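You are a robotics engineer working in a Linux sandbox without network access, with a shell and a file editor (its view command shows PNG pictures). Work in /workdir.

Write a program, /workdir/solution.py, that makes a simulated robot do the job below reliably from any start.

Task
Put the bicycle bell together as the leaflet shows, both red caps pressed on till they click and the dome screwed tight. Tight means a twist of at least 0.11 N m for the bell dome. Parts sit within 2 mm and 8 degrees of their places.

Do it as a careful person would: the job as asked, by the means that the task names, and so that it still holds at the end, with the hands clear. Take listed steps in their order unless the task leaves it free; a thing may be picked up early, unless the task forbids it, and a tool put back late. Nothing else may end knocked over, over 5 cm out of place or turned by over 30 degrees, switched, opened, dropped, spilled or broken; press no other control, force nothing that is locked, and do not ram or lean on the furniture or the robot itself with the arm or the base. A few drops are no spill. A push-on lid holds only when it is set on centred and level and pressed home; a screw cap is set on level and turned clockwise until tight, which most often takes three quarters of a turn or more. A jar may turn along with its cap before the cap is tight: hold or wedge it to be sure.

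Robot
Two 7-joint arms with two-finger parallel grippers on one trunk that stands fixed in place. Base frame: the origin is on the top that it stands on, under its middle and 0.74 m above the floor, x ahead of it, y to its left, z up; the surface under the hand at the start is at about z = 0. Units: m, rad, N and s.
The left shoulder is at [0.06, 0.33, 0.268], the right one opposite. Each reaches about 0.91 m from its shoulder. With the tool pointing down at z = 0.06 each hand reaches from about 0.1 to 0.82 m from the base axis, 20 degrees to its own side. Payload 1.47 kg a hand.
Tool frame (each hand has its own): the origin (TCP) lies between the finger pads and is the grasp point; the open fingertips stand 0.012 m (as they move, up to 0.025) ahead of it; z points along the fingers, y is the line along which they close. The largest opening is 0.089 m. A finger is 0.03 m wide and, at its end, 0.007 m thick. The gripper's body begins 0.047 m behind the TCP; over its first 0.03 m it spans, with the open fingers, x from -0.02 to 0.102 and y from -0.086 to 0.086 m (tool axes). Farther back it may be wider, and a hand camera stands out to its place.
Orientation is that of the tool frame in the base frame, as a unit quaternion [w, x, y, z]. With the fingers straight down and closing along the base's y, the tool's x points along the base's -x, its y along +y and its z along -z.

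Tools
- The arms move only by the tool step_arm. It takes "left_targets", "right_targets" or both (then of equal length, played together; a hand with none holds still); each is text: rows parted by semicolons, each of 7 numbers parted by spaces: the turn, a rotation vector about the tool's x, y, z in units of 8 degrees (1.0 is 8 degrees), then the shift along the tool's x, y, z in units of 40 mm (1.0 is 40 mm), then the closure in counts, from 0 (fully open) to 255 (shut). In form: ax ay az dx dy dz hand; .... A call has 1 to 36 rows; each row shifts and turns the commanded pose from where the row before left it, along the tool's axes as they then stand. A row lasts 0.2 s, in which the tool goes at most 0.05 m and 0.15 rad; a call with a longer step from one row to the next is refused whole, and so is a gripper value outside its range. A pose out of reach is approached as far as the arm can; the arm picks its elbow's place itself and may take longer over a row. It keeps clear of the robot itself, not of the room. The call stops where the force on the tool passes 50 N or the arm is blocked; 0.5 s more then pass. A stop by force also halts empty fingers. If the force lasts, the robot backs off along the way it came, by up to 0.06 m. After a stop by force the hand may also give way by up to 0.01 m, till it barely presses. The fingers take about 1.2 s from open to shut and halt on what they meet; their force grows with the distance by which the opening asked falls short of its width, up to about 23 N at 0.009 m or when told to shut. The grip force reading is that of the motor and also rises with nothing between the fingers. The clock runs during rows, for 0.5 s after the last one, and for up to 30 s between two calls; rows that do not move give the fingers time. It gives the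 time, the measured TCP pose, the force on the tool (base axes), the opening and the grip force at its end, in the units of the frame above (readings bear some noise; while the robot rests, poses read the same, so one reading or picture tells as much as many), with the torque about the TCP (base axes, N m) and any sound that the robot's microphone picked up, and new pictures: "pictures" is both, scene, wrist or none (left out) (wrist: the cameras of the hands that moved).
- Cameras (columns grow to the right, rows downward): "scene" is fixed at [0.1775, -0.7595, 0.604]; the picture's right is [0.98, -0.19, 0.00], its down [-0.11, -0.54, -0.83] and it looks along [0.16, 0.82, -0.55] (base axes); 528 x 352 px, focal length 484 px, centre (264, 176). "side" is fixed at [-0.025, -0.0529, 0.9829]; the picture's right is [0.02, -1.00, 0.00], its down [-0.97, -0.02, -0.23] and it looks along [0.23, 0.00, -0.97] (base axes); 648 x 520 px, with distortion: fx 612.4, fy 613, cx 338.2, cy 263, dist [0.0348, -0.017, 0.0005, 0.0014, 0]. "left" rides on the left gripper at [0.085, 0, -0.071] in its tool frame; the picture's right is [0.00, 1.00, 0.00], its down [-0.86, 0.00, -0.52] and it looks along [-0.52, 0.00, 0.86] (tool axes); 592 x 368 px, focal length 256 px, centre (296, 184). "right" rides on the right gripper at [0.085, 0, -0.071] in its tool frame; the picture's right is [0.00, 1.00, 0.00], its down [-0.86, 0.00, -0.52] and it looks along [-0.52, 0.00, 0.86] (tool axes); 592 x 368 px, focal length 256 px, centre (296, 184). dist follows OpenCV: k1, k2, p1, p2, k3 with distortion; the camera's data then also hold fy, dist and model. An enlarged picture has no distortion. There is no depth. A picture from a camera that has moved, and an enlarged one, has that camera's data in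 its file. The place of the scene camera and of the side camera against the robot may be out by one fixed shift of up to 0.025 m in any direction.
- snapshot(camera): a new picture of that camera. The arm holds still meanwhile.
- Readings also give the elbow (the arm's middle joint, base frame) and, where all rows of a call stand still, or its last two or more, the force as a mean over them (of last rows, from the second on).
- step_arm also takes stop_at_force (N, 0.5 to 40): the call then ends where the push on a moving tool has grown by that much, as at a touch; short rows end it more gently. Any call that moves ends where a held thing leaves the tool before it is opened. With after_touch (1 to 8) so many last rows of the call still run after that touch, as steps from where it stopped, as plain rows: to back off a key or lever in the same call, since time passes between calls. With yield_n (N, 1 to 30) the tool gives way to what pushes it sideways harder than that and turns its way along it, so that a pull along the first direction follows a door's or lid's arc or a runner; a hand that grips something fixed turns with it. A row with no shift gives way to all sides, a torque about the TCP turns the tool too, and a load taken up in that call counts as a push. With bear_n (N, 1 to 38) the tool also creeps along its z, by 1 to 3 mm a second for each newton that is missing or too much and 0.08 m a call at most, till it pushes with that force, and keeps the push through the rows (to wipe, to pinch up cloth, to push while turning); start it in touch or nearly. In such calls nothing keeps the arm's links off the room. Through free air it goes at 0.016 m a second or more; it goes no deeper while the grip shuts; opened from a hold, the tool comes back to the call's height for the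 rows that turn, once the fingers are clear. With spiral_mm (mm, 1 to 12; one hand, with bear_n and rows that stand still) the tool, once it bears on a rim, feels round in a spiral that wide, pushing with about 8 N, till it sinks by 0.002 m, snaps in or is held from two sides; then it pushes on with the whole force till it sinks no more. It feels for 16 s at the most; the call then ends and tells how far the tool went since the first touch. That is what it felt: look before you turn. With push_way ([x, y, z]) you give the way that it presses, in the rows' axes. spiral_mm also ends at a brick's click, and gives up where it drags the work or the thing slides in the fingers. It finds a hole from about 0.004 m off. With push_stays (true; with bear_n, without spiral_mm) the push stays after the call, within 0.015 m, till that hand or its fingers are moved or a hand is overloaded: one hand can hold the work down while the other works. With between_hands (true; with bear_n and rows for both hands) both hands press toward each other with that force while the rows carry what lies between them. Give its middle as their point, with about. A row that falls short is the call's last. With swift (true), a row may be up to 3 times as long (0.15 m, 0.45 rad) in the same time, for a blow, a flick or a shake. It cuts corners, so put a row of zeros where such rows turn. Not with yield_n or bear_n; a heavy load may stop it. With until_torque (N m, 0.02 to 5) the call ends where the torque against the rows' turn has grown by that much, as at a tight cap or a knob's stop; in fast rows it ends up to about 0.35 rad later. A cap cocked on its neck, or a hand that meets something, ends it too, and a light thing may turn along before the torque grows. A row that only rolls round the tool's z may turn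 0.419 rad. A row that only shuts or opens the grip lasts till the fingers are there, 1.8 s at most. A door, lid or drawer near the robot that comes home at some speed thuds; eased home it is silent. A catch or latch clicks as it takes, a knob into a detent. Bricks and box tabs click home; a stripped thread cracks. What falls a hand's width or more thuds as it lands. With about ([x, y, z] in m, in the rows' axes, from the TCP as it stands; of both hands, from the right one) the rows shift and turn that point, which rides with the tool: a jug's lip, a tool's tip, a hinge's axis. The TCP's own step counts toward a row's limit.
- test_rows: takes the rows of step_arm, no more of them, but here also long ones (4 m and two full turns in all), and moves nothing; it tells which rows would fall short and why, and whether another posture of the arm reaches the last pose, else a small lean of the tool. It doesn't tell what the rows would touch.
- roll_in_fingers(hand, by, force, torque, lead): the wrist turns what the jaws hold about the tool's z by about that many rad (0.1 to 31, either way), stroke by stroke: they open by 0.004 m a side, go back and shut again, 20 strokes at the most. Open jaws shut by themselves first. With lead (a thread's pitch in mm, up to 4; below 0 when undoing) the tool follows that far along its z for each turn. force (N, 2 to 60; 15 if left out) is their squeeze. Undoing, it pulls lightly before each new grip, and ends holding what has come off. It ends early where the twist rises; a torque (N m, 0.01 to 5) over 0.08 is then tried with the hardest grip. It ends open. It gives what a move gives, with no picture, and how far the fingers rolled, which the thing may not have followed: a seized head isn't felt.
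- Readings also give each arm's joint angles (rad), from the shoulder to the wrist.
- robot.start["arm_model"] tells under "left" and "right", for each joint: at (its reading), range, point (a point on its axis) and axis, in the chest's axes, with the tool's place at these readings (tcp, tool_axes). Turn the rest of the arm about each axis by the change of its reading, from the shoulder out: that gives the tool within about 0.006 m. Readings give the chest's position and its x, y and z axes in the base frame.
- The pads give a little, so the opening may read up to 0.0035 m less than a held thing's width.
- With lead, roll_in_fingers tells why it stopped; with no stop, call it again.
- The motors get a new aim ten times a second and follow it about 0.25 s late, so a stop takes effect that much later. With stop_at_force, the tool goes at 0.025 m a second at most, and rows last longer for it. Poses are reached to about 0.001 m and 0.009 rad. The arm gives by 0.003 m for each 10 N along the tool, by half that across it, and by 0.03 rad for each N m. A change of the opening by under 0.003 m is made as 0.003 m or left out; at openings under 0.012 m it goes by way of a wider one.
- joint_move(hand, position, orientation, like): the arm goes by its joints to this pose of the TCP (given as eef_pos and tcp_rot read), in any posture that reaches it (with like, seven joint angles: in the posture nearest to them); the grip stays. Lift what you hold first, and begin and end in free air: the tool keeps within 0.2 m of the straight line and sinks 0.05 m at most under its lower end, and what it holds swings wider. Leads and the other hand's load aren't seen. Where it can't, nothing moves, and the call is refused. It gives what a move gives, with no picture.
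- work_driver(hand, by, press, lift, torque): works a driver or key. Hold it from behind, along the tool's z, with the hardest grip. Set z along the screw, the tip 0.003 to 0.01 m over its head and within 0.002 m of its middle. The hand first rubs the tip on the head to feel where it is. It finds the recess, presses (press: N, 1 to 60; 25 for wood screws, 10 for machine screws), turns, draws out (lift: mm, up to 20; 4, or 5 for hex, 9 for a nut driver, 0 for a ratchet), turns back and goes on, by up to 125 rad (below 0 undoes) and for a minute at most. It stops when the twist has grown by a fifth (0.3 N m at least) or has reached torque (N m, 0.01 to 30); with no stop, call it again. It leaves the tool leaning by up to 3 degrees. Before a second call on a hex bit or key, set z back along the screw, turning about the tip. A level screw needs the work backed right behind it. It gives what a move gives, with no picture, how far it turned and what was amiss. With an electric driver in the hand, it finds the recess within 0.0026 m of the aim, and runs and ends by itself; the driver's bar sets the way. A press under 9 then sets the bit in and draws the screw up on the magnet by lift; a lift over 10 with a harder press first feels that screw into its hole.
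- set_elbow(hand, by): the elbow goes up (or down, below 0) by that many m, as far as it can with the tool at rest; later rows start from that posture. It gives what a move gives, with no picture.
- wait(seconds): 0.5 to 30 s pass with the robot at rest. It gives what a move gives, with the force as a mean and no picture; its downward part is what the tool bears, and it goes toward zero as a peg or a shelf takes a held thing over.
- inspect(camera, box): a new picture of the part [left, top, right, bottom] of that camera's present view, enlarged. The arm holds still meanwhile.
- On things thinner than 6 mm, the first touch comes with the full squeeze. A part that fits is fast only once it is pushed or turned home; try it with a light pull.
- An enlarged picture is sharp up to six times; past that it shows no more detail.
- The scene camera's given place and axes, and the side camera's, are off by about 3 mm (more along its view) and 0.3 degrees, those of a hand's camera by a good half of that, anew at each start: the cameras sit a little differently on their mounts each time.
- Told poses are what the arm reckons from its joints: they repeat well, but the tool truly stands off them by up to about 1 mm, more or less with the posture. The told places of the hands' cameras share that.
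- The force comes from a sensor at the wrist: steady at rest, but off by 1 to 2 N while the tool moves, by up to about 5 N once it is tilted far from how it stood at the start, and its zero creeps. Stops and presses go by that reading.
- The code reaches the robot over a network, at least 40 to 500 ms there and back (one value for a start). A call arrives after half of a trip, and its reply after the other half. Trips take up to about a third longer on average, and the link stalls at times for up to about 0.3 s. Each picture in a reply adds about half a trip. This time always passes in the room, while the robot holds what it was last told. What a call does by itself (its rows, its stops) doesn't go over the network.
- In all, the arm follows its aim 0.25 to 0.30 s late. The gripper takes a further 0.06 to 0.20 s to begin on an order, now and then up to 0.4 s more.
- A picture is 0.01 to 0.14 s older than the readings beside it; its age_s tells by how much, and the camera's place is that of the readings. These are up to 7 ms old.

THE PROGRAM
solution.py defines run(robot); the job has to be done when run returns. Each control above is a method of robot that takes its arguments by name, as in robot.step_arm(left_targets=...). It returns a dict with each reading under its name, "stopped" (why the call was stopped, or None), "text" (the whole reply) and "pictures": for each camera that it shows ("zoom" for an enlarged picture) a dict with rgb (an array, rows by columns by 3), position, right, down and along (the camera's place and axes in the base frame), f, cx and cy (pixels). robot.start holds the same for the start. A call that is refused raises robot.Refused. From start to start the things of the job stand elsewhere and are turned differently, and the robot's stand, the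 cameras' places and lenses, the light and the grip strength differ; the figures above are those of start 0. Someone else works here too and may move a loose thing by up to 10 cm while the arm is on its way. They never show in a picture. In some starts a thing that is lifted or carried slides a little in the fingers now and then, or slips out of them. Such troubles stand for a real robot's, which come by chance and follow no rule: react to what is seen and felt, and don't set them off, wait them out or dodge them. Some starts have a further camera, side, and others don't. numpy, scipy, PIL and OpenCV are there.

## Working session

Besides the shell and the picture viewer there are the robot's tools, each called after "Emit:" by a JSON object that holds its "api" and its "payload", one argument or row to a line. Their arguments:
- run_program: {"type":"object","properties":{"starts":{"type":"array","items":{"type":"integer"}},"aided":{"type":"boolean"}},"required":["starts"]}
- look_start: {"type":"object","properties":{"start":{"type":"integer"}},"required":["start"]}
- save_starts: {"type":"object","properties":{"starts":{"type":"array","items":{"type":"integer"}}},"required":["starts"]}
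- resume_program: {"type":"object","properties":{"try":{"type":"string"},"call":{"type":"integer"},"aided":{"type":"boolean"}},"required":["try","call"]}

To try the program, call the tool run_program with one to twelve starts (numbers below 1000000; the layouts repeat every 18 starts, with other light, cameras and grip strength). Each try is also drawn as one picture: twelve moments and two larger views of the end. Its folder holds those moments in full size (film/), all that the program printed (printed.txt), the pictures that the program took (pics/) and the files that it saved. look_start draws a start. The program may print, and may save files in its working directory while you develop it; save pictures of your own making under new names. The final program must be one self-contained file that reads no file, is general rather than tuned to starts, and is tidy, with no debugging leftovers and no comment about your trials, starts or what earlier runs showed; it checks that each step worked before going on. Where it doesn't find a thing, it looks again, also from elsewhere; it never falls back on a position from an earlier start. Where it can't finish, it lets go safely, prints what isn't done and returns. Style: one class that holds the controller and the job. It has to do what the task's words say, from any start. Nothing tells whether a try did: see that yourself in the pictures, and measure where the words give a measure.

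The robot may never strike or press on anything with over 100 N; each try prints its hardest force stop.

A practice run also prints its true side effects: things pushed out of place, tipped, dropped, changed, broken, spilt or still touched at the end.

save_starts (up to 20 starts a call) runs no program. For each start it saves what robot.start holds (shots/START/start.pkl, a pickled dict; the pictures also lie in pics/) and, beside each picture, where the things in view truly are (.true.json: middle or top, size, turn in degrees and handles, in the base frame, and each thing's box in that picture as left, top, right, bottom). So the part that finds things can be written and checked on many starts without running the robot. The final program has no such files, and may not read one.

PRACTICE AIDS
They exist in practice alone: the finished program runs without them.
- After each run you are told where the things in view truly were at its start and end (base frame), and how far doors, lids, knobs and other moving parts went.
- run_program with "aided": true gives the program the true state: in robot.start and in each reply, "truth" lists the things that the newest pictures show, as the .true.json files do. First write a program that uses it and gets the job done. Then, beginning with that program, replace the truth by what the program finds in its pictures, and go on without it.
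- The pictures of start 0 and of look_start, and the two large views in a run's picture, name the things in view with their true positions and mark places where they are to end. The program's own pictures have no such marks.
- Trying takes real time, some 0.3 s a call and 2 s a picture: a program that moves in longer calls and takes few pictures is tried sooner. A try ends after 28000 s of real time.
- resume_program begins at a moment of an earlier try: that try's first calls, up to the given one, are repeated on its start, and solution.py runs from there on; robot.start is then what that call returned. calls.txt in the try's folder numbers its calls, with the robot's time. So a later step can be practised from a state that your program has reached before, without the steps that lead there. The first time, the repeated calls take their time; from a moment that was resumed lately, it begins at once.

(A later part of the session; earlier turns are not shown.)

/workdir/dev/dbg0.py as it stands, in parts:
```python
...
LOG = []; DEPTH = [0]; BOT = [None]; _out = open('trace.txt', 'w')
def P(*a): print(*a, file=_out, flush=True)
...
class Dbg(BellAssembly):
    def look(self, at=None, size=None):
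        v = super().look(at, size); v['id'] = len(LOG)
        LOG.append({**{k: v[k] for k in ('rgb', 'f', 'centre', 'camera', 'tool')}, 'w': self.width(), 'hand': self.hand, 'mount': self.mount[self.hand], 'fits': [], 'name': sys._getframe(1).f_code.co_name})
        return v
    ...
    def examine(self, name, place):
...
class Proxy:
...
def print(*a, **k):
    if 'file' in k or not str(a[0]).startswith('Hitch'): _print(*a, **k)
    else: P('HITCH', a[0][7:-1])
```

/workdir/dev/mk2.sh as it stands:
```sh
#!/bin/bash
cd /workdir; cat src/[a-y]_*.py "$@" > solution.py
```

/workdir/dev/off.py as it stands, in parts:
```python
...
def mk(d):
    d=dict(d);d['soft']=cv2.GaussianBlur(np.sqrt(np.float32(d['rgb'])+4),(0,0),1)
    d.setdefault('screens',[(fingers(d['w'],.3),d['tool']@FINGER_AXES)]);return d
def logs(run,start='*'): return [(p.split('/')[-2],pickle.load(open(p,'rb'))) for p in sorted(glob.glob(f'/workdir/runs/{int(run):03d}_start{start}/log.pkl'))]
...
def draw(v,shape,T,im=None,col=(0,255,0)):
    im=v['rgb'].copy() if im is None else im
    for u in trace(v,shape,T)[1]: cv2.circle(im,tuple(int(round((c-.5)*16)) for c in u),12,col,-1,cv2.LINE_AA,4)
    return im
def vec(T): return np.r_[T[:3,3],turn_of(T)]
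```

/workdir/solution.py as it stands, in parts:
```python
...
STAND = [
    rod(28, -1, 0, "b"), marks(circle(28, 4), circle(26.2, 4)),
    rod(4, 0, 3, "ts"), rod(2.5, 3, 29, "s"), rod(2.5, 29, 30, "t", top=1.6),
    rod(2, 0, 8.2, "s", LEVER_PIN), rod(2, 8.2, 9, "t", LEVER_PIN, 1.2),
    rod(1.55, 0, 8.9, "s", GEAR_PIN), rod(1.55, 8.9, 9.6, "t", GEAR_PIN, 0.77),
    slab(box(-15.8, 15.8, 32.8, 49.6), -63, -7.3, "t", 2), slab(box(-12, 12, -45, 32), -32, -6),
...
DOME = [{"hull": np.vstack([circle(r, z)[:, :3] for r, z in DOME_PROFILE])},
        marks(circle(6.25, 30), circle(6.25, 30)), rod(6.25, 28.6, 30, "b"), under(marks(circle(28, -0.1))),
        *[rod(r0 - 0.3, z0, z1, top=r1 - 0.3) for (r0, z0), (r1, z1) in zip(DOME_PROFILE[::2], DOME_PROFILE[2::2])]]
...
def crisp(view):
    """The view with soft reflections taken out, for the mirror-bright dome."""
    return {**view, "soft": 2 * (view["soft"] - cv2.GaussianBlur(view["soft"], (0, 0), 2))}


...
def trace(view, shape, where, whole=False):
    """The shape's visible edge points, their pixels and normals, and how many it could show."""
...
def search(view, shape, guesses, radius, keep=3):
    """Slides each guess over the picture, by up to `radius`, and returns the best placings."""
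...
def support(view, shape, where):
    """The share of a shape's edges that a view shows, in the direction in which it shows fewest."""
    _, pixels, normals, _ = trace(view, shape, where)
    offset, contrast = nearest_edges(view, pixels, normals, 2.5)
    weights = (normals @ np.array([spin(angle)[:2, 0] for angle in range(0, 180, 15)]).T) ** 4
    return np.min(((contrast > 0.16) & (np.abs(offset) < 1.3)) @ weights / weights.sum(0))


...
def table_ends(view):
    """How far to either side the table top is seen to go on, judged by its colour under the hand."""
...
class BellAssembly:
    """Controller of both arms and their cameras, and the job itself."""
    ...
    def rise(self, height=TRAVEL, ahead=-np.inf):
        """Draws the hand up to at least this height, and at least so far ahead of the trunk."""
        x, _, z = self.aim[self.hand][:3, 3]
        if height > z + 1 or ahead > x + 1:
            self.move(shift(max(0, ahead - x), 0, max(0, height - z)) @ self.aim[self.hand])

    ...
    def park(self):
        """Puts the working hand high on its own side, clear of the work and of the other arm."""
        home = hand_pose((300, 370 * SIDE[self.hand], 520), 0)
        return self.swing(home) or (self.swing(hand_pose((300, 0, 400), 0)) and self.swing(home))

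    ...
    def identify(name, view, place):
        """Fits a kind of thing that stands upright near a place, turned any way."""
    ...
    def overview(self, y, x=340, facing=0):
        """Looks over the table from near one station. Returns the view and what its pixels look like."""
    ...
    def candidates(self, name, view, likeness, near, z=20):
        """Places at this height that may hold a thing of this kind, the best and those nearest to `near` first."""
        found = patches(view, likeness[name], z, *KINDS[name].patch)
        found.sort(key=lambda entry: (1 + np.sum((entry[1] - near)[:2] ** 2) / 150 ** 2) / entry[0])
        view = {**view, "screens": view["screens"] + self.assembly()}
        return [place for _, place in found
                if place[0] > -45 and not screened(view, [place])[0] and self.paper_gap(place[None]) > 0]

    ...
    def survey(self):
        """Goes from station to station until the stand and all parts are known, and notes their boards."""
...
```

```bash
cd /workdir; f=runs/045_start608/trace.txt; n=$(grep -n "HITCH the fingers cannot get round the dome" $f | head -1 | cut -d: -f1); tail -n +$n $f | grep -E "EXAMINE|HITCH|== |DROPPED|cross_sight dome|fit dome|swing l \[.* 320\." | sed -E 's/err .*//; s/ +/ /g' | cut -c1-130 | head -100; echo; grep -l "does not show on the bell" runs/0[3-4]*/trace.txt runs/0[3-4]*/printed.txt; echo; grep -h "EXAMINE dome" runs/0[3-4]*/trace.txt | grep -v none | sed -E 's/ +/ /g' | awk '{print}' | grep -E "low (1[7-9]|[2-9][0-9]|1[0-9][0-9])\." | cut -c1-110
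```

```text
HITCH the fingers cannot get round the dome
2220 swing l [340. 551.2 320. ] 0 
2230 swing l [340. 651.2 320. ] 0 
2233 swing l [340. 451.3 320. ] 0 
 EXAMINE dome [144. 462. 20.] v177-179 none
 EXAMINE dome [214. 504. 20.] v180-180 none
2250 swing l [340. 551.3 320. ] 0 
 EXAMINE dome [252. 447. 96.] v181-182 [234.25 439.25 84.62] yaw -144 tilt 121 low 53.4
== pick dome
 cross_sight dome v[183, 184] at [235.69 439.09 79.77] yaw -143.4 tilt 119.7 q 0.40 d [ 3.48 0.23 3.67 0.89 -1.24 -0. ]
== SETDOWN dome w 57
2359 swing l [340. 855.7 320. ] -0 
2370 swing l [340. 755.7 320.1] -0 
 EXAMINE dome [146. 461. 20.] v186-187 none
 EXAMINE dome [ 505. 1049. 20.] v188-188 none
2386 swing l [340. 855.7 320.1] -0 
2389 swing l [340. 655.7 320.1] -0 
 EXAMINE dome [240. 466. 96.] v189-191 [236.69 440.96 93.38] yaw -63 tilt 137 low 62.0
== pick dome
 cross_sight dome v[192, 193] at [236.28 443.91 94.96] yaw -63.8 tilt 138.4 q 0.61 d [-3.23 -0.81 0.51 -2.02 0.55 0. ]
HITCH the dome does not come free
2428 swing l [340. 531. 320.] 0 
2438 swing l [340. 631. 320.] 0 
2440 swing l [340. 431. 320.] 0 
 EXAMINE dome [140. 457. 20.] v195-197 none
 EXAMINE dome [274. 382. 20.] v198-198 none
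2455 swing l [340. 331. 320.] 0 
2460 swing l [340. 531. 320.] 0 
 EXAMINE dome [252. 445. 96.] v199-201 none
 EXAMINE dome [271. 484. 20.] v202-202 none
 EXAMINE dome [109. 359. 20.] v203-203 none
2480 swing l [340. 351. 320.] 0 
 EXAMINE dome [138. 457. 20.] v205-205 none
2498 swing l [340. 451. 320.] 0 
2500 swing l [340. 250.9 320. ] -0 
 EXAMINE dome [ 92. 278. 20.] v206-208 none
2509 swing l [340. 151. 320.] -0 
2511 swing l [340. 351. 320.] -0 
 EXAMINE dome [250. 430. 96.] v209-211 none
 EXAMINE dome [262. 374. 20.] v212-212 none
 EXAMINE dome [272. 487. 20.] v213-213 none
 EXAMINE dome [142. 456. 20.] v215-215 none
 EXAMINE dome [234. 390. 20.] v216-216 none
 EXAMINE dome [234. 428. 96.] v217-218 none
 EXAMINE dome [436. 408. 20.] v219-219 none
 EXAMINE dome [102. 350. 20.] v220-220 none
2575 swing l [236.7 441. 320. ] 90 
2584 swing l [336.7 440.9 320. ] 90 
 EXAMINE dome [144. 459. 20.] v222-223 none
 EXAMINE dome [438. 408. 20.] v224-224 none
 EXAMINE dome [230. 477. 96.] v225-225 none
 EXAMINE dome [104. 356. 20.] v226-226 none
 EXAMINE dome [108. 323. 20.] v227-227 none
2616 swing l [340. 691. 320.] -0 
 EXAMINE dome [145. 459. 20.] v229-230 [144.32 457.16 -0.33] yaw -0 tilt 1 low -1.0
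HITCH the rotor does not show on the bell
HITCH the rotor does not show on the bell
HITCH the rotor does not show on the bell
HITCH the rotor does not show on the bell
HITCH the rotor does not show on the bell
HITCH the rotor does not show on the bell
== pick dome
 cross_sight dome v[245, 246] at [144.07 458.2 -0.09] yaw 0.0 tilt 1.9 q 0.77 d [-0.25 1.03 0.25 -0.98 -1.09 -0. ]
 fit dome v[247] at [144.98 456.73 18.57] yaw 120.1 tilt 1.4 q 0.81 d [ 0.12 0.31 0.27 0.4 1.31 -0. ]
DROPPED dome [144. 458. 63.]
HITCH test drop
2791 swing l [340. 548. 320.] 0 
2801 swing l [340. 648. 320.] 0 
2803 swing l [340. 448. 320.] 0 
 EXAMINE dome [128. 467. 20.] v249-251 none
 EXAMINE dome [214. 504. 20.] v252-252 none
2818 swing l [340. 548. 320.] 0 
2820 swing l [340. 348. 320.] 0 
 EXAMINE dome [250. 447. 96.] v253-255 none
 EXAMINE dome [108. 362. 20.] v256-256 none
 EXAMINE dome [114. 323. 20.] v257-257 none
2825 swing l [340. 368. 320.] 0 
2834 swing l [340. 268. 320.] -0 
2836 swing l [340. 468. 320.] 0 
 EXAMINE dome [128. 465. 20.] v259-261 none
 EXAMINE dome [ 97. 289. 20.] v262-262 none
2851 swing l [340. 568. 320.] 0 
2853 swing l [340. 368. 320.] 0 
 EXAMINE dome [250. 430. 96.] v263-265 none
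 EXAMINE dome [272. 486. 20.] v266-266 none
 EXAMINE dome [260. 373. 20.] v267-267 none
 EXAMINE dome [127. 464. 20.] v269-269 none
 EXAMINE dome [234. 394. 20.] v270-270 none
 EXAMINE dome [234. 430. 96.] v271-272 [232.87 436.71 75.24] yaw -71 tilt 155 low 44.8
 EXAMINE dome [102. 350. 20.] v273-273 none
 EXAMINE dome [ 74. 371. 20.] v274-274 none
2920 swing l [230. 458. 320.] 90 
2930 swing l [330. 458. 320.] 90 
 EXAMINE dome [127. 467. 20.] v276-277 [127.94 466.79 -0.81] yaw -0 tilt 1 low -1.2
HITCH the rotor does not show on the bell
HITCH the rotor does not show on the bell
HITCH the rotor does not show on the bell
HITCH the rotor does not show on the bell
HITCH the rotor does not show on the bell
HITCH the rotor does not show on the bell

runs/045_start608/trace.txt

 EXAMINE dome [240. -32. 96.] v209-210 [236.86 -52.01 99.48] yaw -10 tilt 135 low 68.0
 EXAMINE dome [274. 437. 97.] v213-214 [244.26 451.77 74.75] yaw -4 tilt 31 low 59.7
 EXAMINE dome [234. 35. 97.] v172-173 [234.82 39.43 81.18] yaw -0 tilt 4 low 79.3
 EXAMINE dome [234. 429. 96.] v164-165 [233.53 437.69 75.84] yaw 5 tilt 179 low 45.8
 EXAMINE dome [234. 429. 96.] v202-203 [234.23 438.34 72.52] yaw 90 tilt 177 low 42.2
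 EXAMINE dome [205. 435. 20.] v238-240 [229.64 437.12 65.87] yaw 112 tilt 174 low 35.4
 EXAMINE dome [234. 426. 96.] v262-263 [232.86 438.59 71.11] yaw 158 tilt 174 low 40.6
 EXAMINE dome [235. 424. 96.] v285-286 [234.09 440.15 60.06] yaw 0 tilt 4 low 58.0
 EXAMINE dome [234. 428. 96.] v322-323 [233.78 437.61 74.84] yaw 157 tilt 178 low 44.6
 EXAMINE dome [253. -54. 96.] v11-12 [245.29 -58.38 80.32] yaw 103 tilt 152 low 49.5
 EXAMINE dome [238. -58. 96.] v25-26 [242.23 -58.62 75.57] yaw -0 tilt 40 low 56.9
 EXAMINE dome [253. -53. 96.] v36-37 [241.48 -59.21 75.94] yaw -1 tilt 43 low 56.1
 EXAMINE dome [253. -55. 96.] v47-48 [241.63 -59.29 75.95] yaw -1 tilt 43 low 56.2
 EXAMINE dome [252. 447. 96.] v181-182 [234.25 439.25 84.62] yaw -144 tilt 121 low 53.4
 EXAMINE dome [240. 466. 96.] v189-191 [236.69 440.96 93.38] yaw -63 tilt 137 low 62.0
 EXAMINE dome [234. 430. 96.] v271-272 [232.87 436.71 75.24] yaw -71 tilt 155 low 44.8
 EXAMINE dome [234. -65. 96.] v109-110 [235.92 -60.86 80.99] yaw -0 tilt 2 low 80.0
```

```bash
cd /workdir; cat src/b_vis.py src/b_wsee.py
```

```text
# ---------------------------------------------------------------------------------- fitting
# A view holds a picture ("rgb", and smoothed as "soft"), its lens ("f", "centre"), the poses of
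# the "camera" and the "tool", and the "screens": (shape, pose) pairs that stand in the way.


def project(view, points):
    local = carry(inverse(view["camera"]), points)
    return view["centre"] + view["f"] * local[..., :2] / local[..., 2:]


def slide(view, where, other, axis):
    """The pose slid along its ray from the camera until it is level with the other along this axis."""
    ray = where[:3, 3] - view["camera"][:3, 3]
    return shift(*ray * ((other - where)[:3, 3] @ axis) / (ray @ axis)) @ where


def crisp(view):
    """The view with soft reflections taken out, for the mirror-bright dome."""
    return {**view, "soft": 2 * (view["soft"] - cv2.GaussianBlur(view["soft"], (0, 0), 2))}


def screened(view, points):
    covered = np.zeros(len(points), bool)
    for shape, where in view["screens"]:
        covered |= hidden(shape, carry(inverse(where), points), carry(inverse(where), view["camera"][:3, 3]))
    return covered


def trace(view, shape, where, whole=False):
    """The shape's visible edge points, their pixels and normals, and how many it could show."""
    eye = view["camera"][:3, 3]
    edges = outline(shape, carry(inverse(where), eye))
    points = carry(where, edges[:, :3])
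    pixels = project(view, points)
    tangents = project(view, carry(where, edges[:, :3] + 0.1 * edges[:, 3:])) - pixels
    normals = tangents[:, ::-1] * [-1, 1] / (np.linalg.norm(tangents, axis=1)[:, None] + 1e-9)
    facing = ~hidden(shape, edges[:, :3], carry(inverse(where), eye))
    framed = ((pixels > 4) & (pixels < np.array(view["rgb"].shape[1::-1]) - 4)).all(1)
    seen = facing & (framed | whole) & ~screened(view, points)
    return points[seen], pixels[seen], normals[seen], facing.sum()


def nearest_edges(view, pixels, normals, span):
    """How far along each normal the nearest clear edge lies, and its contrast."""
    steps = np.arange(-span - 1, span + 1.01, 0.5)
    spots = pixels[:, None] + steps[:, None] * normals[:, None] - 0.5
    across = normals[:, None, ::-1] * [-1, 1]
    profile = sum(cv2.remap(view["soft"], np.float32(spots + side * across), None, cv2.INTER_LINEAR,
                            borderMode=cv2.BORDER_REPLICATE) for side in (-1.5, 0, 1.5)) / 3
    slope = np.linalg.norm(profile[:, 2:] - profile[:, :-2], axis=2)
    peak = (slope[:, 1:-1] >= slope[:, :-2]) & (slope[:, 1:-1] >= slope[:, 2:])
    merit = np.minimum(slope[:, 1:-1], 0.5) * peak * np.exp(-0.5 * (steps[2:-2] / (0.6 * span)) ** 2)
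    rows, best = np.arange(len(pixels)), merit.argmax(1)
    before, top, after = (slope[rows, best + k] for k in range(3))
    offsets = steps[best + 2] + 0.25 * (before - after) / np.minimum(before - 2 * top + after, -1e-6)
    return offsets, np.where(merit.max(1) > 0, top, 0)


def fit(views, shape, guess, slack, start=None, spans=(8, 6, 4, 3, 2.5, 2.5)):
    """Refines a pose against the edges in all views. `slack` is how far it may be from `guess`,
    along and about its own axes. Returns it with the share of its edges that every view shows."""
    where, share = guess if start is None else start, 0.0
    stiffness = np.diag(1 / np.array(slack, float) ** 2)
    for span in spans:
        rates, offsets, weights, share = [], [], [], 1.0
        for view in views:
            points, pixels, normals, total = trace(view, view.get("shape", shape), where)
            if len(points) < 10:
                return where, 0.0
            offset, contrast = nearest_edges(view, pixels, normals, span)
            local = carry(inverse(view["camera"]), points)
            pull = np.column_stack([normals, -(normals * local[:, :2]).sum(1) / local[:, 2]])
            pull = (pull * view["f"] / local[:, 2:]) @ view["camera"][:3, :3].T @ where[:3, :3]
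            rates.append(np.hstack([pull, np.radians(np.cross(carry(inverse(where), points), pull))]))
            offsets.append(offset * (contrast > 0))
            weights.append(np.clip(contrast / 0.4 - 0.2, 0, 1) * min(4, 150 / len(points)))
            share = min(share, np.sum((contrast > 0.16) & (np.abs(offset) < 1.3)) / max(len(points), total / 2))
        rates, offsets, weights = np.vstack(rates), np.concatenate(offsets), np.concatenate(weights)
        gap = inverse(where) @ guess
        gap, step = np.r_[gap[:3, 3], turn_of(gap)], np.zeros(6)
        for _ in range(5):
            trust = weights / (1 + ((offsets - rates @ step) / (span / 3.5)) ** 2)
            step = np.linalg.solve(rates.T * trust @ rates + stiffness, rates.T * trust @ offsets + stiffness @ gap)
        where = where @ pose(step[:3], step[3:])
    return where, share


def search(view, shape, guesses, radius, keep=3):
    """Slides each guess over the picture, by up to `radius`, and returns the best placings."""
    small = cv2.resize(view["soft"], None, fx=0.5, fy=0.5, interpolation=cv2.INTER_AREA)
    gx, gy = (cv2.Sobel(small, cv2.CV_32F, *order) / 8 for order in ((1, 0), (0, 1)))
    power = (gx * gx + gy * gy).sum(2) + 0.06
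    field = np.dstack([(gx * gx - gy * gy).sum(2) / power, 2 * (gx * gy).sum(2) / power])
    field = cv2.GaussianBlur(field, (0, 0), 0.8)
    found = []
    for guess in guesses:
        points, pixels, normals, _ = trace(view, shape, guess, whole=True)
        if len(points) < 10:
            continue
        depth = carry(inverse(view["camera"]), points)[:, 2].mean()
        reach = int(radius * view["f"] / depth / 2) + 1
        size = 2 * reach + 1
        padded = np.pad(field, ((size, size), (size, size), (0, 0)))
        score = np.zeros((size, size), np.float32)
        for (u, v), (nx, ny) in zip((pixels // 2).astype(int) + reach + 1, normals):
            if 0 <= u <= padded.shape[1] - size and 0 <= v <= padded.shape[0] - size:
                score += padded[v:v + size, u:u + size] @ np.float32([nx * nx - ny * ny, 2 * nx * ny])
        v, u = np.unravel_index(score.argmax(), score.shape)
        move = view["camera"][:3, :3] @ [u - reach, v - reach, 0] * 2 * depth / view["f"]
        found.append((score.max() / len(points) ** 0.7, shift(*move) @ guess))
    return [where for _, where in sorted(found, key=lambda entry: -entry[0])[:keep]]


def sight(view, shape, guesses, radius, slack):
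    """The best fit in one view, from guesses that may be up to `radius` off."""
    fits = [fit([view], shape, start, slack) for start in search(view, shape, guesses, radius)]
    return max(fits, key=lambda result: result[1], default=(guesses[0], 0.0))


def cross_sight(views, shape, guesses, radius, slack):
    """The fit in the second of two views, slid along its ray to where the first view's ray crosses."""
    (first, first_share), (where, share) = (sight(view, shape, guesses, radius, slack) for view in views)
    rays = np.array([fitted[:3, 3] - view["camera"][:3, 3] for fitted, view in zip((first, where), views)])
    rays /= np.linalg.norm(rays, axis=1)[:, None]
    gap = (first - where)[:3, 3]
    slides = np.linalg.solve(rays @ rays.T + 0.003 * np.eye(2), rays @ gap)
    if first_share < 0.5 or np.linalg.norm(gap - slides @ rays) > 1.5:
        return where, min(share, first_share, 0.4)
    return shift(*slides[1] * rays[1]) @ where, share


def support(view, shape, where):
    """The share of a shape's edges that a view shows, in the direction in which it shows fewest."""
    _, pixels, normals, _ = trace(view, shape, where)
    offset, contrast = nearest_edges(view, pixels, normals, 2.5)
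    weights = (normals @ np.array([spin(angle)[:2, 0] for angle in range(0, 180, 15)]).T) ** 4
    return np.min(((contrast > 0.16) & (np.abs(offset) < 1.3)) @ weights / weights.sum(0))


def can_rest(where, points):
    """Whether a thing with these points could lie so on a level top: no small tilt lowers its middle."""
    points = points - (points.min(0) + points.max(0)) / 2
    lying = shift(*-where[:3, 3]) @ where
    tilted = [pose(turn=14 * spin(angle)[:3, 0]) @ lying for angle in range(0, 360, 45)]
    return all(lowest(other, points) < lowest(lying, points) + 0.3 for other in tilted)


def fullest(views, shape, starts, slack, least):
    """The distinct good fits from these starts, first those that explain most of the views and can rest."""
    def merit(result):
        where, share = result
        shown = sum(len(trace(view, shape, where)[0]) for view in views)
        return share ** 3 * shown * (1 + can_rest(where, skin(shape)))

    fits = [fit(views, shape, start, slack, spans=(12, 9, 6, 4, 3, 2.5, 2.5)) for start in starts]
    distinct = []
    for where, share in sorted(fits, key=merit, reverse=True):
        if (share > least and all(np.abs(where - other)[:3, :3].max() > 0.2 for other in distinct)
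                and min(support(view, shape, where) for view in views) > 0.35):
            distinct.append(where)
    return distinct


# ---------------------------------------------------------------------------------- colours
GRID = 1.5


def ramp(values, low, high):
    return np.clip((values - low) / (high - low), 0, 1)


def colours(view, table):
    """How much each pixel looks like each kind of thing, given the table top's colour."""
    red, green, blue = np.moveaxis(np.log((cv2.GaussianBlur(np.float32(view["rgb"]), (0, 0), 0.6) + 4) / table), 2, 0)
    warm, cool = red - green, blue - green
    grey = ramp(cool, 0.08, 0.18) * ramp(warm, -0.42, -0.32)
    return {"stand": ramp(-warm, 0.33, 0.45), "paper": grey * ramp(green, -0.1, 0.1),
            "lever": ramp(cv2.medianBlur(np.uint8(np.clip(60 * green + 150, 0, 255)), 41) / 60 - 2.5 - green, 0.4, 0.8)
            * ramp(warm, -0.33, -0.25), "gear": grey * ramp(green, 0.15, 0.4),
            "rotor": ramp(-cool, 0.28, 0.45), "ring": ramp(-cool, 0.06, 0.16) * ramp(-warm, -0.1, 0),
            "cap": ramp(warm, 0.15, 0.35), "dome": grey * ramp(green, -0.7, -0.3)}


def silhouette(view, shape):
    """Which pixels a shape in the base frame covers."""
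    covered = np.zeros(view["rgb"].shape[:2], np.uint8)
    for points in (piece["edges"][:, :3] for piece in shape):
        ahead = points[carry(inverse(view["camera"]), points)[:, 2] > 20]
        if len(ahead):
            cv2.fillConvexPoly(covered, cv2.convexHull(np.int32(project(view, ahead))), 1)
    return covered


def plan_view(view, image, z):
    """The image laid flat on the plane at height z, and the place of each of its cells."""
    xs, ys = np.arange(-62, 620, GRID), view["camera"][1, 3] + np.arange(-450, 450, GRID)
    cells = np.stack([*np.meshgrid(xs, ys, indexing="ij"), np.full((len(xs), len(ys)), z)], -1)
    pixels = np.float32(project(view, cells) - 0.5)
    pixels[carry(inverse(view["camera"]), cells)[..., 2] < 20] = -9
    return cv2.remap(np.float32(image), pixels, None, cv2.INTER_LINEAR), cells


def patches(view, likeness, z, inner, outer):
    """Places where the likeness fills a disc of the inner radius and ends within the outer, with their scores."""
    flat, cells = plan_view(view, likeness, z)
    steps = GRID * np.arange(-int((outer + 8) / GRID), int((outer + 8) / GRID) + 1)
    radius = np.hypot(*np.meshgrid(steps, steps))
    core, rim = radius <= inner, (radius >= outer) & (radius <= outer + 8)
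    score = cv2.filter2D(flat, -1, np.float32(core / core.sum() - 1.5 * rim / rim.sum()))
    found = []
    while score.max() > 0.05 and len(found) < 40:
        best = np.unravel_index(score.argmax(), score.shape)
        found.append((score[best], cells[best]))
        score[np.linalg.norm(cells - cells[best], axis=2) < outer] = 0
    return found


def paper_edge(view, likeness):
    """Points along the near, lower edges of the leaflets that stand on the table."""
    flat, cells = plan_view(view, likeness, 0)
    solid = cv2.morphologyEx(np.uint8(flat > 0.5), cv2.MORPH_CLOSE, np.ones((3, 3), np.uint8))
    count, labels, stats, _ = cv2.connectedComponentsWithStats(solid)
    far = cells[stats[:, cv2.CC_STAT_TOP], 0, 0] > 280
    sheets = (far & (stats[:, cv2.CC_STAT_AREA] * GRID ** 2 > 5000))[labels]
    columns = np.flatnonzero(sheets.any(0))[::4]
    return cells[sheets.argmax(0)[columns], columns, :2]


def bare_table(view, table):
    """Places round which the table top is seen to be clear."""
    flat, cells = plan_view(view, cv2.GaussianBlur(np.float32(view["rgb"]), (0, 0), 1.5), 0)
    flat = np.log((flat + 4) / table)
    plain = np.abs(flat - flat[..., 1:2]).max(2) < 0.15
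    plain &= np.abs(flat - cv2.GaussianBlur(flat, (0, 0), 7))[..., 1] < 0.13
    clear = cv2.distanceTransform(np.uint8(np.pad(plain, 1)), cv2.DIST_L2, 3)[1:-1, 1:-1] * GRID > 55
    return cells[::14, ::14][clear[::14, ::14], :2]


def table_ends(view):
    """How far to either side the table top is seen to go on, judged by its colour under the hand."""
    flat, cells = plan_view(view, cv2.GaussianBlur(np.float32(view["rgb"]), (0, 0), 1.5), 0)
    flat, ys = flat[(cells[:, 0, 0] > 60) & (cells[:, 0, 0] < 400)], cells[0, :, 1]
    hue = np.log((flat[..., ::2] + 4) / (flat[..., 1:2] + 4))
    usual = np.median(hue[:, np.abs(ys - ys.mean()) < 150].reshape(-1, 2), 0)
    ys = ys[(np.abs(hue - usual).max(2) < 0.1).mean(0) > 0.25]
    return [ys.min(), ys.max()] if len(ys) else []
```

```bash
cd /workdir; cat dev/res_dome.py | head -40; echo ------; cat dev/off.py | head -60; ls dev | tr '\n' ' '
```

```text
ARM = {'left': {'at': [0.66445, -0.28205, -0.03002, 1.98496, -0.00855, 1.43745, -2.5042], 'range': [[-3.05433, 3.05433], [-2.02458, 2.05949], [-3.05433, 3.05433], [-0.05236, 3.15905], [-3.05433, 3.05433], [-1.65806, 3.10669], [-3.05433, 3.05433]], 'point': [[0.06, 0.33, 0.0], [0.06, 0.33, 0.0], [-0.0042, 0.3803, 0.2815], [0.0364, 0.3505, 0.2961], [0.318, 0.143, 0.3277], [0.318, 0.143, 0.3277], [0.3792, 0.0978, 0.2308]], 'axis': [[0.0, 0.0, -1.0], [0.6167, 0.7872, 0.0], [0.2191, -0.1717, -0.9605], [0.5937, 0.8047, -0.0084], [-0.797, 0.5894, 0.1319], [0.5946, 0.804, 0.0001], [-0.0009, 0.0005, 1.0]], 'slides': [False, False, False, False, False, False, False], 'tcp': [0.3794, 0.0977, 0.081], 'tool_axes': [[-1.0, -0.0006, -0.0009], [-0.0006, 1.0, -0.0005], [0.0009, -0.0005, -1.0]]}, 'right': {'at': [1.09746, -0.68626, -0.44017, 2.19667, -0.27367, 1.58266, -2.39738], 'range':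 [[-3.05433, 3.05433], [-2.02458, 2.05949], [-3.05433, 3.05433], [-0.05236, 3.15905], [-3.05433, 3.05433], [-1.65806, 3.10669], [-3.05433, 3.05433]], 'point': [[0.06, -0.33, 0.0], [0.06, -0.33, 0.0], [-0.0246, -0.4953, 0.2267], [0.012, -0.4728, 0.2568], [0.2774, -0.2566, 0.3353], [0.2774, -0.2566, 0.3353], [0.3332, -0.2051, 0.2383]], 'axis': [[0.0, 0.0, 1.0], [-0.8901, 0.4559, 0.0], [-0.2889, -0.564, 0.7736], [-0.6549, 0.7058, 0.2701], [0.7352, 0.6778, 0.0115], [-0.6778, 0.7352, -0.0002], [-0.0002, -0.0004, -1.0]], 'slides': [False, False, False, False, False, False, False], 'tcp': [0.3332, -0.2052, 0.0885], 'tool_axes': [[-1.0, -0.0006, 0.0002], [-0.0006, 1.0, -0.0004], [-0.0002, -0.0004, -1.0]]}}

def run(robot):
    global RNG
    RNG = np.random.default_rng(1)
    robot.start['pictures'] = {h: robot.snapshot(camera=h)['pictures'][h] for h in HANDS}
    if 'arm_model' not in robot.start: robot.start['arm_model'] = ARM
    b = Dbg(Proxy(robot)); b.drops = 0
    try:
        for b.hand in ("right", "left"):
            b.rise(400); b.park(); b.table += table_ends(b.look())
        b.known['stand'] = [shift(234.6, -59.7, 71.4)]
        b.fitted = list(STEPS[:-1]); b.last_seen = np.array([235., -60, 100])
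        b.overview(200); b.overview(-180)
        P('RESULT', b.persist(8, b.fit_part, *STEPS[-1]), b.askew); b.park()
    except Exception:
        P(traceback.format_exc()); print(traceback.format_exc().splitlines()[-1])
    pickle.dump(LOG, open('log.pkl', 'wb'))
------
import sys,pickle,glob,importlib,numpy as np,cv2
src=''.join(open(f).read() for f in sorted(glob.glob('/workdir/src/[a-y]_*.py')))
exec(compile(src,'src','exec'))
from sheet import sheet
np.set_printoptions(precision=2,suppress=True,linewidth=170)
def mk(d):
    d=dict(d);d['soft']=cv2.GaussianBlur(np.sqrt(np.float32(d['rgb'])+4),(0,0),1)
    d.setdefault('screens',[(fingers(d['w'],.3),d['tool']@FINGER_AXES)]);return d
def logs(run,start='*'): return [(p.split('/')[-2],pickle.load(open(p,'rb'))) for p in sorted(glob.glob(f'/workdir/runs/{int(run):03d}_start{start}/log.pkl'))]
def tr(n): return pickle.load(open(f'/workdir/runs/{n}/truth.pkl','rb'))
def draw(v,shape,T,im=None,col=(0,255,0)):
    im=v['rgb'].copy() if im is None else im
    for u in trace(v,shape,T)[1]: cv2.circle(im,tuple(int(round((c-.5)*16)) for c in u),12,col,-1,cv2.LINE_AA,4)
    return im
def vec(T): return np.r_[T[:3,3],turn_of(T)]
bias.py clean_v1.py clean_v2.py clean_v3.py clean_v4.py clicks.py dbg.py dbg0.py e1.py e10.py e11.py e2.py e3.py e4.py e5.py e6.py e7.py e8.py e9.py ex.py ex2.py geo.py k1.py k2.py k3.py k4.py k5.py kin.py lev.py lib.py m_dome.py m_fing.py m_parts.py m_stand.py mk.sh mk2.sh off.py r1.py r2.py r3.py r4.py r5.py r6.py r7.py rec.py res_dome.py s1.py s10.py s11.py s12.py s13.py s14.py s15.py s16.py s17.py s18.py s19.py s2.py s20.py s21.py s3.py s4.py s5.py s6.py s7.py s8.py s9.py sh2.py sheet.py show.py show2.py st.py stand.pkl stand2.pkl sub.py summ.py t.py t1.py t10.py t11.py t2.py t3.py t4.py t5.py t6.py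 t7.py t8.py t9.py tail.py tr.sh tri.py truth.py x1.py x2.py x3.py x_roll.py x_rows.py 
```

```bash
cd /workdir; cat > dev/x_dome.py <<'E'

def run(robot):
    global RNG
    RNG = np.random.default_rng(1)
    b = Dbg(Proxy(robot)); b.drops = 0
    try:
        for b.hand in ("right", "left"):
            b.rise(400); b.park(); b.table += table_ends(b.look())
        b.survey()
        dome = b.known['dome'].pop(); near = dome[:3, 3]
        x, y = np.clip(near[0], 230, 340), near[1]
        res = []
        for station in ((y + 90,), (y - 90,), (y, x, -90), (y, x, 90), (y + 250,), (y - 250,)):
            try: view, likeness = b.overview(*station)
            except Hitch: continue
            c = b.candidates('dome', view, likeness, near)
            k = [i for i, p in enumerate(c) if np.hypot(*(p - near)[:2]) < 15]
            P('STATION', station, k)
            res.append('-' if not k else 'n' if b.examine('dome', c[k[0]]) is None else 'Y')
            LOG[-1]['stand'] = b.known['stand'][0]; LOG[-1]['dome'] = dome
        print(''.join(res)); b.park()
    except Exception:
        P(traceback.format_exc()); print(traceback.format_exc().splitlines()[-1])
    pickle.dump(LOG, open('log.pkl', 'wb'))
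E
dev/mk2.sh dev/dbg0.py dev/x_dome.py; python -m py_compile solution.py
```

```text
(no output)
```

Emit:
{"api": "run_program", "payload": {
  "starts": [608,607,611,612,602,604]
}}

```text
start 608: the program ran to its end; ended at 81 s after 59 calls; force stops 0; side effects: none; picture: runs/046_start608/film.png
truly, at the start (base frame, m): thumb lever middle [0.238, 0.603, 0.027], turned -121.0 degrees; white gear middle [0.186, 0.636, 0.025], turned -121.0 degrees; yellow striker rotor middle [0.145, 0.66, 0.029], turned -121.0 degrees; brass striker ring middle [0.267, 0.331, 0.024], turned -75.0 degrees; brass striker ring middle [0.281, 0.281, 0.024], turned -75.0 degrees; red peg cap middle [0.223, 0.319, 0.024], turned -75.0 degrees; red peg cap middle [0.236, 0.269, 0.024], turned -75.0 degrees; bell dome middle [0.144, 0.46, 0.015], turned 98.0 degrees; red knurled ring middle [0.293, 0.048, 0.026], turned -90.0 degrees; cassette leaflet middle [0.504, -0.12, 0.133], turned -90.0 degrees; rusty sprocket middle [0.293, 0.128, 0.026], turned -90.0 degrees; gold sprocket middle [0.217, 0.088, 0.026], turned -90.0 degrees; new silver sprocket middle [0.217, 0.012, 0.026], turned -90.0 degrees; sprocket board middle [0.255, 0.088, 0.014], turned -90.0 degrees; gear board middle [0.196, 0.63, 0.014], turned -121.0 degrees; black sprocket middle [0.217, 0.164, 0.026], turned -90.0 degrees
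truly, at the end (base frame, m): thumb lever middle [0.238, 0.603, 0.027], turned -121.0 degrees; white gear middle [0.186, 0.636, 0.025], turned -121.0 degrees; yellow striker rotor middle [0.145, 0.66, 0.029], turned -121.0 degrees; brass striker ring middle [0.267, 0.331, 0.024], turned -75.0 degrees; brass striker ring middle [0.281, 0.281, 0.024], turned -75.0 degrees; red peg cap middle [0.223, 0.319, 0.024], turned -75.0 degrees; red peg cap middle [0.236, 0.269, 0.024], turned -75.0 degrees; bell dome middle [0.144, 0.46, 0.015], turned 98.0 degrees
nnnnYn

start 607: the program ran to its end; ended at 88 s after 61 calls; force stops 0; side effects: none; picture: runs/046_start607/film.png
truly, at the start (base frame, m): thumb lever middle [0.292, 0.657, 0.027], turned -71.0 degrees; white gear middle [0.233, 0.639, 0.025], turned -71.0 degrees; yellow striker rotor middle [0.188, 0.624, 0.029], turned -71.0 degrees; brass striker ring middle [0.27, 0.359, 0.024], turned -84.0 degrees; brass striker ring middle [0.275, 0.308, 0.024], turned -84.0 degrees; red peg cap middle [0.224, 0.354, 0.024], turned -84.0 degrees; red peg cap middle [0.23, 0.303, 0.024], turned -84.0 degrees; bell dome middle [0.13, 0.456, 0.015], turned -179.0 degrees; cassette leaflet middle [0.504, -0.07, 0.133], turned -90.0 degrees; red knurled ring middle [0.293, 0.098, 0.026], turned -90.0 degrees; gear board middle [0.245, 0.643, 0.014], turned -71.0 degrees; new silver sprocket middle [0.217, 0.062, 0.026], turned -90.0 degrees; rusty sprocket middle [0.293, 0.178, 0.026], turned -90.0 degrees; gold sprocket middle [0.217, 0.138, 0.026], turned -90.0 degrees; sprocket board middle [0.255, 0.138, 0.014], turned -90.0 degrees; black sprocket middle [0.217, 0.214, 0.026], turned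 -90.0 degrees
truly, at the end (base frame, m): thumb lever middle [0.292, 0.657, 0.027], turned -71.0 degrees; white gear middle [0.233, 0.639, 0.025], turned -71.0 degrees; yellow striker rotor middle [0.188, 0.624, 0.029], turned -71.0 degrees; brass striker ring middle [0.27, 0.359, 0.024], turned -84.0 degrees; brass striker ring middle [0.275, 0.308, 0.024], turned -84.0 degrees; red peg cap middle [0.224, 0.354, 0.024], turned -84.0 degrees; red peg cap middle [0.23, 0.303, 0.024], turned -84.0 degrees; bell dome middle [0.13, 0.456, 0.015], turned -179.0 degrees
Ynnnnn

start 611: the program ran to its end; ended at 111 s after 67 calls; force stops 0; side effects: none; picture: runs/046_start611/film.png
truly, at the start (base frame, m): thumb lever middle [0.331, 0.186, 0.027], turned -97.0 degrees; white gear middle [0.27, 0.196, 0.025], turned -97.0 degrees; yellow striker rotor middle [0.222, 0.202, 0.029], turned -97.0 degrees; brass striker ring middle [0.271, -0.088, 0.024], turned -96.0 degrees; brass striker ring middle [0.266, -0.14, 0.024], turned -96.0 degrees; red peg cap middle [0.225, -0.083, 0.024], turned -96.0 degrees; red peg cap middle [0.22, -0.135, 0.024], turned -96.0 degrees; bell dome middle [0.103, 0.024, 0.015], turned 59.0 degrees; bell leaflet middle [0.522, -0.025, 0.133], turned -88.0 degrees; dome board middle [0.284, -0.116, 0.013], turned -96.0 degrees; rusty sprocket middle [0.293, -0.272, 0.026], turned -90.0 degrees; black sprocket middle [0.217, -0.236, 0.026], turned -90.0 degrees; gear board middle [0.282, 0.194, 0.014], turned -97.0 degrees; red knurled ring middle [0.293, -0.352, 0.026], turned -90.0 degrees; gold sprocket middle [0.217, -0.312, 0.026], turned -90.0 degrees; sprocket board middle [0.255, -0.312,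 0.014], turned -90.0 degrees
truly, at the end (base frame, m): thumb lever middle [0.331, 0.186, 0.027], turned -97.0 degrees; white gear middle [0.27, 0.196, 0.025], turned -97.0 degrees; yellow striker rotor middle [0.222, 0.202, 0.029], turned -97.0 degrees; brass striker ring middle [0.271, -0.088, 0.024], turned -96.0 degrees; brass striker ring middle [0.266, -0.14, 0.024], turned -96.0 degrees; red peg cap middle [0.225, -0.083, 0.024], turned -96.0 degrees; red peg cap middle [0.22, -0.135, 0.024], turned -96.0 degrees; bell dome middle [0.103, 0.024, 0.015], turned 59.0 degrees
YYYYYn

start 612: the program ran to its end; ended at 92 s after 65 calls; force stops 0; side effects: none; picture: runs/046_start612/film.png
truly, at the start (base frame, m): thumb lever middle [0.3, 0.122, 0.027], turned -97.0 degrees; white gear middle [0.239, 0.132, 0.025], turned -97.0 degrees; yellow striker rotor middle [0.192, 0.138, 0.029], turned -97.0 degrees; brass striker ring middle [0.2, -0.179, 0.024], turned -95.0 degrees; brass striker ring middle [0.195, -0.231, 0.024], turned -95.0 degrees; red peg cap middle [0.154, -0.175, 0.024], turned -95.0 degrees; red peg cap middle [0.149, -0.227, 0.024], turned -95.0 degrees; bell dome middle [0.102, -0.016, 0.015], turned 172.0 degrees; bell leaflet middle [0.499, -0.132, 0.133], turned -88.0 degrees; rusty sprocket middle [0.293, -0.372, 0.026], turned -90.0 degrees; black sprocket middle [0.217, -0.336, 0.026], turned -90.0 degrees; red knurled ring middle [0.293, -0.452, 0.026], turned -90.0 degrees; gold sprocket middle [0.217, -0.412, 0.026], turned -90.0 degrees; gear board middle [0.251, 0.13, 0.014], turned -97.0 degrees; sprocket board middle [0.255, -0.412, 0.014], turned -90.0 degrees; dome board middle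 [0.214, -0.207, 0.013], turned -95.0 degrees
truly, at the end (base frame, m): thumb lever middle [0.3, 0.122, 0.027], turned -97.0 degrees; white gear middle [0.239, 0.132, 0.025], turned -97.0 degrees; yellow striker rotor middle [0.192, 0.138, 0.029], turned -97.0 degrees; brass striker ring middle [0.2, -0.179, 0.024], turned -95.0 degrees; brass striker ring middle [0.195, -0.231, 0.024], turned -95.0 degrees; red peg cap middle [0.154, -0.175, 0.024], turned -95.0 degrees; red peg cap middle [0.149, -0.227, 0.024], turned -95.0 degrees; bell dome middle [0.102, -0.016, 0.015], turned 172.0 degrees
nnnnYn

start 602: the program ran to its end; ended at 86 s after 56 calls; force stops 0; side effects: none; picture: runs/046_start602/film.png
truly, at the start (base frame, m): thumb lever middle [0.272, 0.08, 0.027], turned -105.0 degrees; white gear middle [0.214, 0.098, 0.025], turned -105.0 degrees; yellow striker rotor middle [0.167, 0.111, 0.029], turned -105.0 degrees; brass striker ring middle [0.255, -0.161, 0.024], turned -67.0 degrees; brass striker ring middle [0.276, -0.209, 0.024], turned -67.0 degrees; red peg cap middle [0.213, -0.179, 0.024], turned -67.0 degrees; red peg cap middle [0.233, -0.227, 0.024], turned -67.0 degrees; bell dome middle [0.066, -0.088, 0.015], turned -78.0 degrees; bell leaflet middle [0.545, 0.011, 0.133], turned -79.0 degrees; rusty sprocket middle [0.293, -0.372, 0.026], turned -90.0 degrees; red knurled ring middle [0.293, -0.452, 0.026], turned -90.0 degrees; black sprocket middle [0.217, -0.336, 0.026], turned -90.0 degrees; sprocket board middle [0.255, -0.412, 0.014], turned -90.0 degrees; gold sprocket middle [0.217, -0.412, 0.026], turned -90.0 degrees; gear board middle [0.225, 0.095, 0.014], turned -105.0 degrees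; cassette leaflet middle [0.504, -0.62, 0.133], turned -90.0 degrees
truly, at the end (base frame, m): thumb lever middle [0.272, 0.08, 0.027], turned -105.0 degrees; white gear middle [0.214, 0.098, 0.025], turned -105.0 degrees; yellow striker rotor middle [0.167, 0.111, 0.029], turned -105.0 degrees; brass striker ring middle [0.255, -0.161, 0.024], turned -67.0 degrees; brass striker ring middle [0.276, -0.209, 0.024], turned -67.0 degrees; red peg cap middle [0.213, -0.179, 0.024], turned -67.0 degrees; red peg cap middle [0.233, -0.227, 0.024], turned -67.0 degrees; bell dome middle [0.066, -0.088, 0.015], turned -78.0 degrees
nnYnY

start 604: the program ran to its end; ended at 85 s after 70 calls; force stops 0; side effects: none; picture: runs/046_start604/film.png
truly, at the start (base frame, m): thumb lever middle [0.25, 0.61, 0.027], turned -78.0 degrees; white gear middle [0.189, 0.599, 0.025], turned -78.0 degrees; yellow striker rotor middle [0.142, 0.59, 0.029], turned -78.0 degrees; brass striker ring middle [0.28, 0.309, 0.024], turned -84.0 degrees; brass striker ring middle [0.286, 0.258, 0.024], turned -84.0 degrees; red peg cap middle [0.234, 0.305, 0.024], turned -84.0 degrees; red peg cap middle [0.24, 0.253, 0.024], turned -84.0 degrees; bell dome middle [0.358, 0.358, 0.021], turned -138.0 degrees; red knurled ring middle [0.293, 0.048, 0.026], turned -90.0 degrees; cassette leaflet middle [0.504, -0.12, 0.133], turned -90.0 degrees; rusty sprocket middle [0.293, 0.128, 0.026], turned -90.0 degrees; new silver sprocket middle [0.217, 0.012, 0.026], turned -90.0 degrees; gold sprocket middle [0.217, 0.088, 0.026], turned -90.0 degrees; sprocket board middle [0.255, 0.088, 0.014], turned -90.0 degrees; black sprocket middle [0.217, 0.164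, 0.026], turned -90.0 degrees; dome board middle [0.299, 0.285, 0.013], turned -84.0 degrees
truly, at the end (base frame, m): thumb lever middle [0.25, 0.61, 0.027], turned -78.0 degrees; white gear middle [0.189, 0.599, 0.025], turned -78.0 degrees; yellow striker rotor middle [0.142, 0.59, 0.029], turned -78.0 degrees; brass striker ring middle [0.28, 0.309, 0.024], turned -84.0 degrees; brass striker ring middle [0.286, 0.258, 0.024], turned -84.0 degrees; red peg cap middle [0.234, 0.305, 0.024], turned -84.0 degrees; red peg cap middle [0.24, 0.253, 0.024], turned -84.0 degrees; bell dome middle [0.358, 0.358, 0.021], turned -138.0 degrees
YYYnYn
```

```bash
cd /workdir; cp dev/clean_v4.py solution.py; cat > dev/d1.py <<'E'
from off import *
import re
ims=[]
for n,L in logs(46):
    d0=[d for d in L if 'dome' in d][0]; dome,stand=d0['dome'],d0['stand']
    print(n,vec(dome))
    for l in open(f'/workdir/runs/{n}/trace.txt'):
        m=re.search(r'EXAMINE dome \[(.*?)\] v(\d+)-(\d+) (.*)',l)
        if not m: continue
        place=np.array(m.group(1).split(),float); out=[]
        for i in range(int(m.group(2)),int(m.group(3))+1):
            v=mk(L[i]); v['screens']=v['screens']+[(STAND,stand)]
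            w,s=BellAssembly.identify('dome',v,place)
            out.append('v%d q%.2f s%.2f e%.0f'%(i,s,support(crisp(v),DOME,w) if s else 0,np.linalg.norm((w-dome)[:3,3])))
            if 'none' in l and i==int(m.group(2)): ims.append(draw(v,DOME,w)[:,112:480])
        print('  ',m.group(4)[:4]=='none' and 'n' or 'Y',' | '.join(out))
ims=ims[:18]
while len(ims)%6: ims.append(ims[0]*0)
cv2.imwrite('/workdir/v/d1.png',cv2.resize(np.vstack([np.hstack([cv2.resize(a,(368,368)) for a in ims[i:i+6]]) for i in range(0,len(ims),6)]),None,fx=.75,fy=.75,interpolation=cv2.INTER_AREA)[...,::-1])
E
cd dev; python d1.py
```

```text
046_start602 [ 61.66 -90.03  -5.18  -1.15   0.47   0.  ]
   n v20 q0.12 s0.53 e38
   n v22 q0.63 s0.55 e17
   Y v24 q0.79 s0.76 e6 | v25 q0.82 s0.72 e5
   n v27 q0.59 s0.47 e6
   Y v29 q0.91 s0.86 e2 | v30 q0.89 s0.82 e1
046_start604 [358.18 354.49   6.08 -11.77   0.15  -0.02]
   Y v20 q0.90 s0.87 e1 | v21 q0.92 s0.90 e1
   Y v23 q0.71 s0.64 e1 | v24 q0.68 s0.65 e4 | v25 q0.81 s0.71 e1
   Y v27 q0.75 s0.69 e1 | v28 q0.83 s0.76 e2
   n v30 q0.89 s0.87 e1
   Y v32 q0.85 s0.83 e1 | v33 q0.92 s0.88 e1
   n v35 q0.71 s0.63 e4 | v36 q0.81 s0.78 e6 | v37 q0.61 s0.53 e1
046_start607 [127.42 457.39  -3.72   1.59  -0.09  -0.  ]
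   Y v17 q0.73 s0.67 e5 | v18 q0.78 s0.69 e4
   n v20 q0.69 s0.56 e3 | v21 q0.74 s0.61 e1 | v22 q0.00 s0.00 e8
   n v24 q0.63 s0.45 e4
   n v26 q0.70 s0.55 e5
   n v28 q0.82 s0.73 e5 | v29 q0.85 s0.76 e6 | v30 q0.76 s0.69 e4
   n v32 q0.59 s0.44 e1
046_start608 [140.08 461.44  -5.35   1.05   0.27   0.  ]
   n v21 q0.67 s0.59 e6
   n v23 q0.58 s0.43 e6
   n v25 q0.70 s0.61 e7
   n v27 q0.65 s0.61 e7
   Y v29 q0.85 s0.70 e8 | v30 q0.86 s0.81 e9
   n v32 q0.66 s0.54 e1
046_start611 [100.27  22.38  -2.18  -0.5    1.32  -0.  ]
   Y v20 q0.86 s0.83 e1 | v21 q0.92 s0.90 e1
   Y v23 q0.84 s0.75 e2 | v24 q0.82 s0.74 e2
   Y v26 q0.80 s0.79 e3 | v27 q0.89 s0.82 e2
   Y v29 q0.90 s0.88 e4 | v30 q0.92 s0.89 e3
   Y v32 q0.89 s0.83 e2 | v33 q0.89 s0.81 e3
   n v35 q0.76 s0.62 e3 | v36 q0.46 s0.78 e2
046_start612 [100.46 -16.2   -4.14  -0.35   1.    -0.  ]
   n v19 q0.70 s0.58 e1 | v20 q0.87 s0.83 e1 | v21 q0.00 s0.00 e9
   n v23 q0.65 s0.48 e2
   n v25 q0.69 s0.60 e4
   n v27 q0.73 s0.70 e4
   Y v29 q0.80 s0.71 e0 | v30 q0.86 s0.85 e2 | v31 q0.88 s0.83 e1
   n v33 q0.67 s0.49 e3
```

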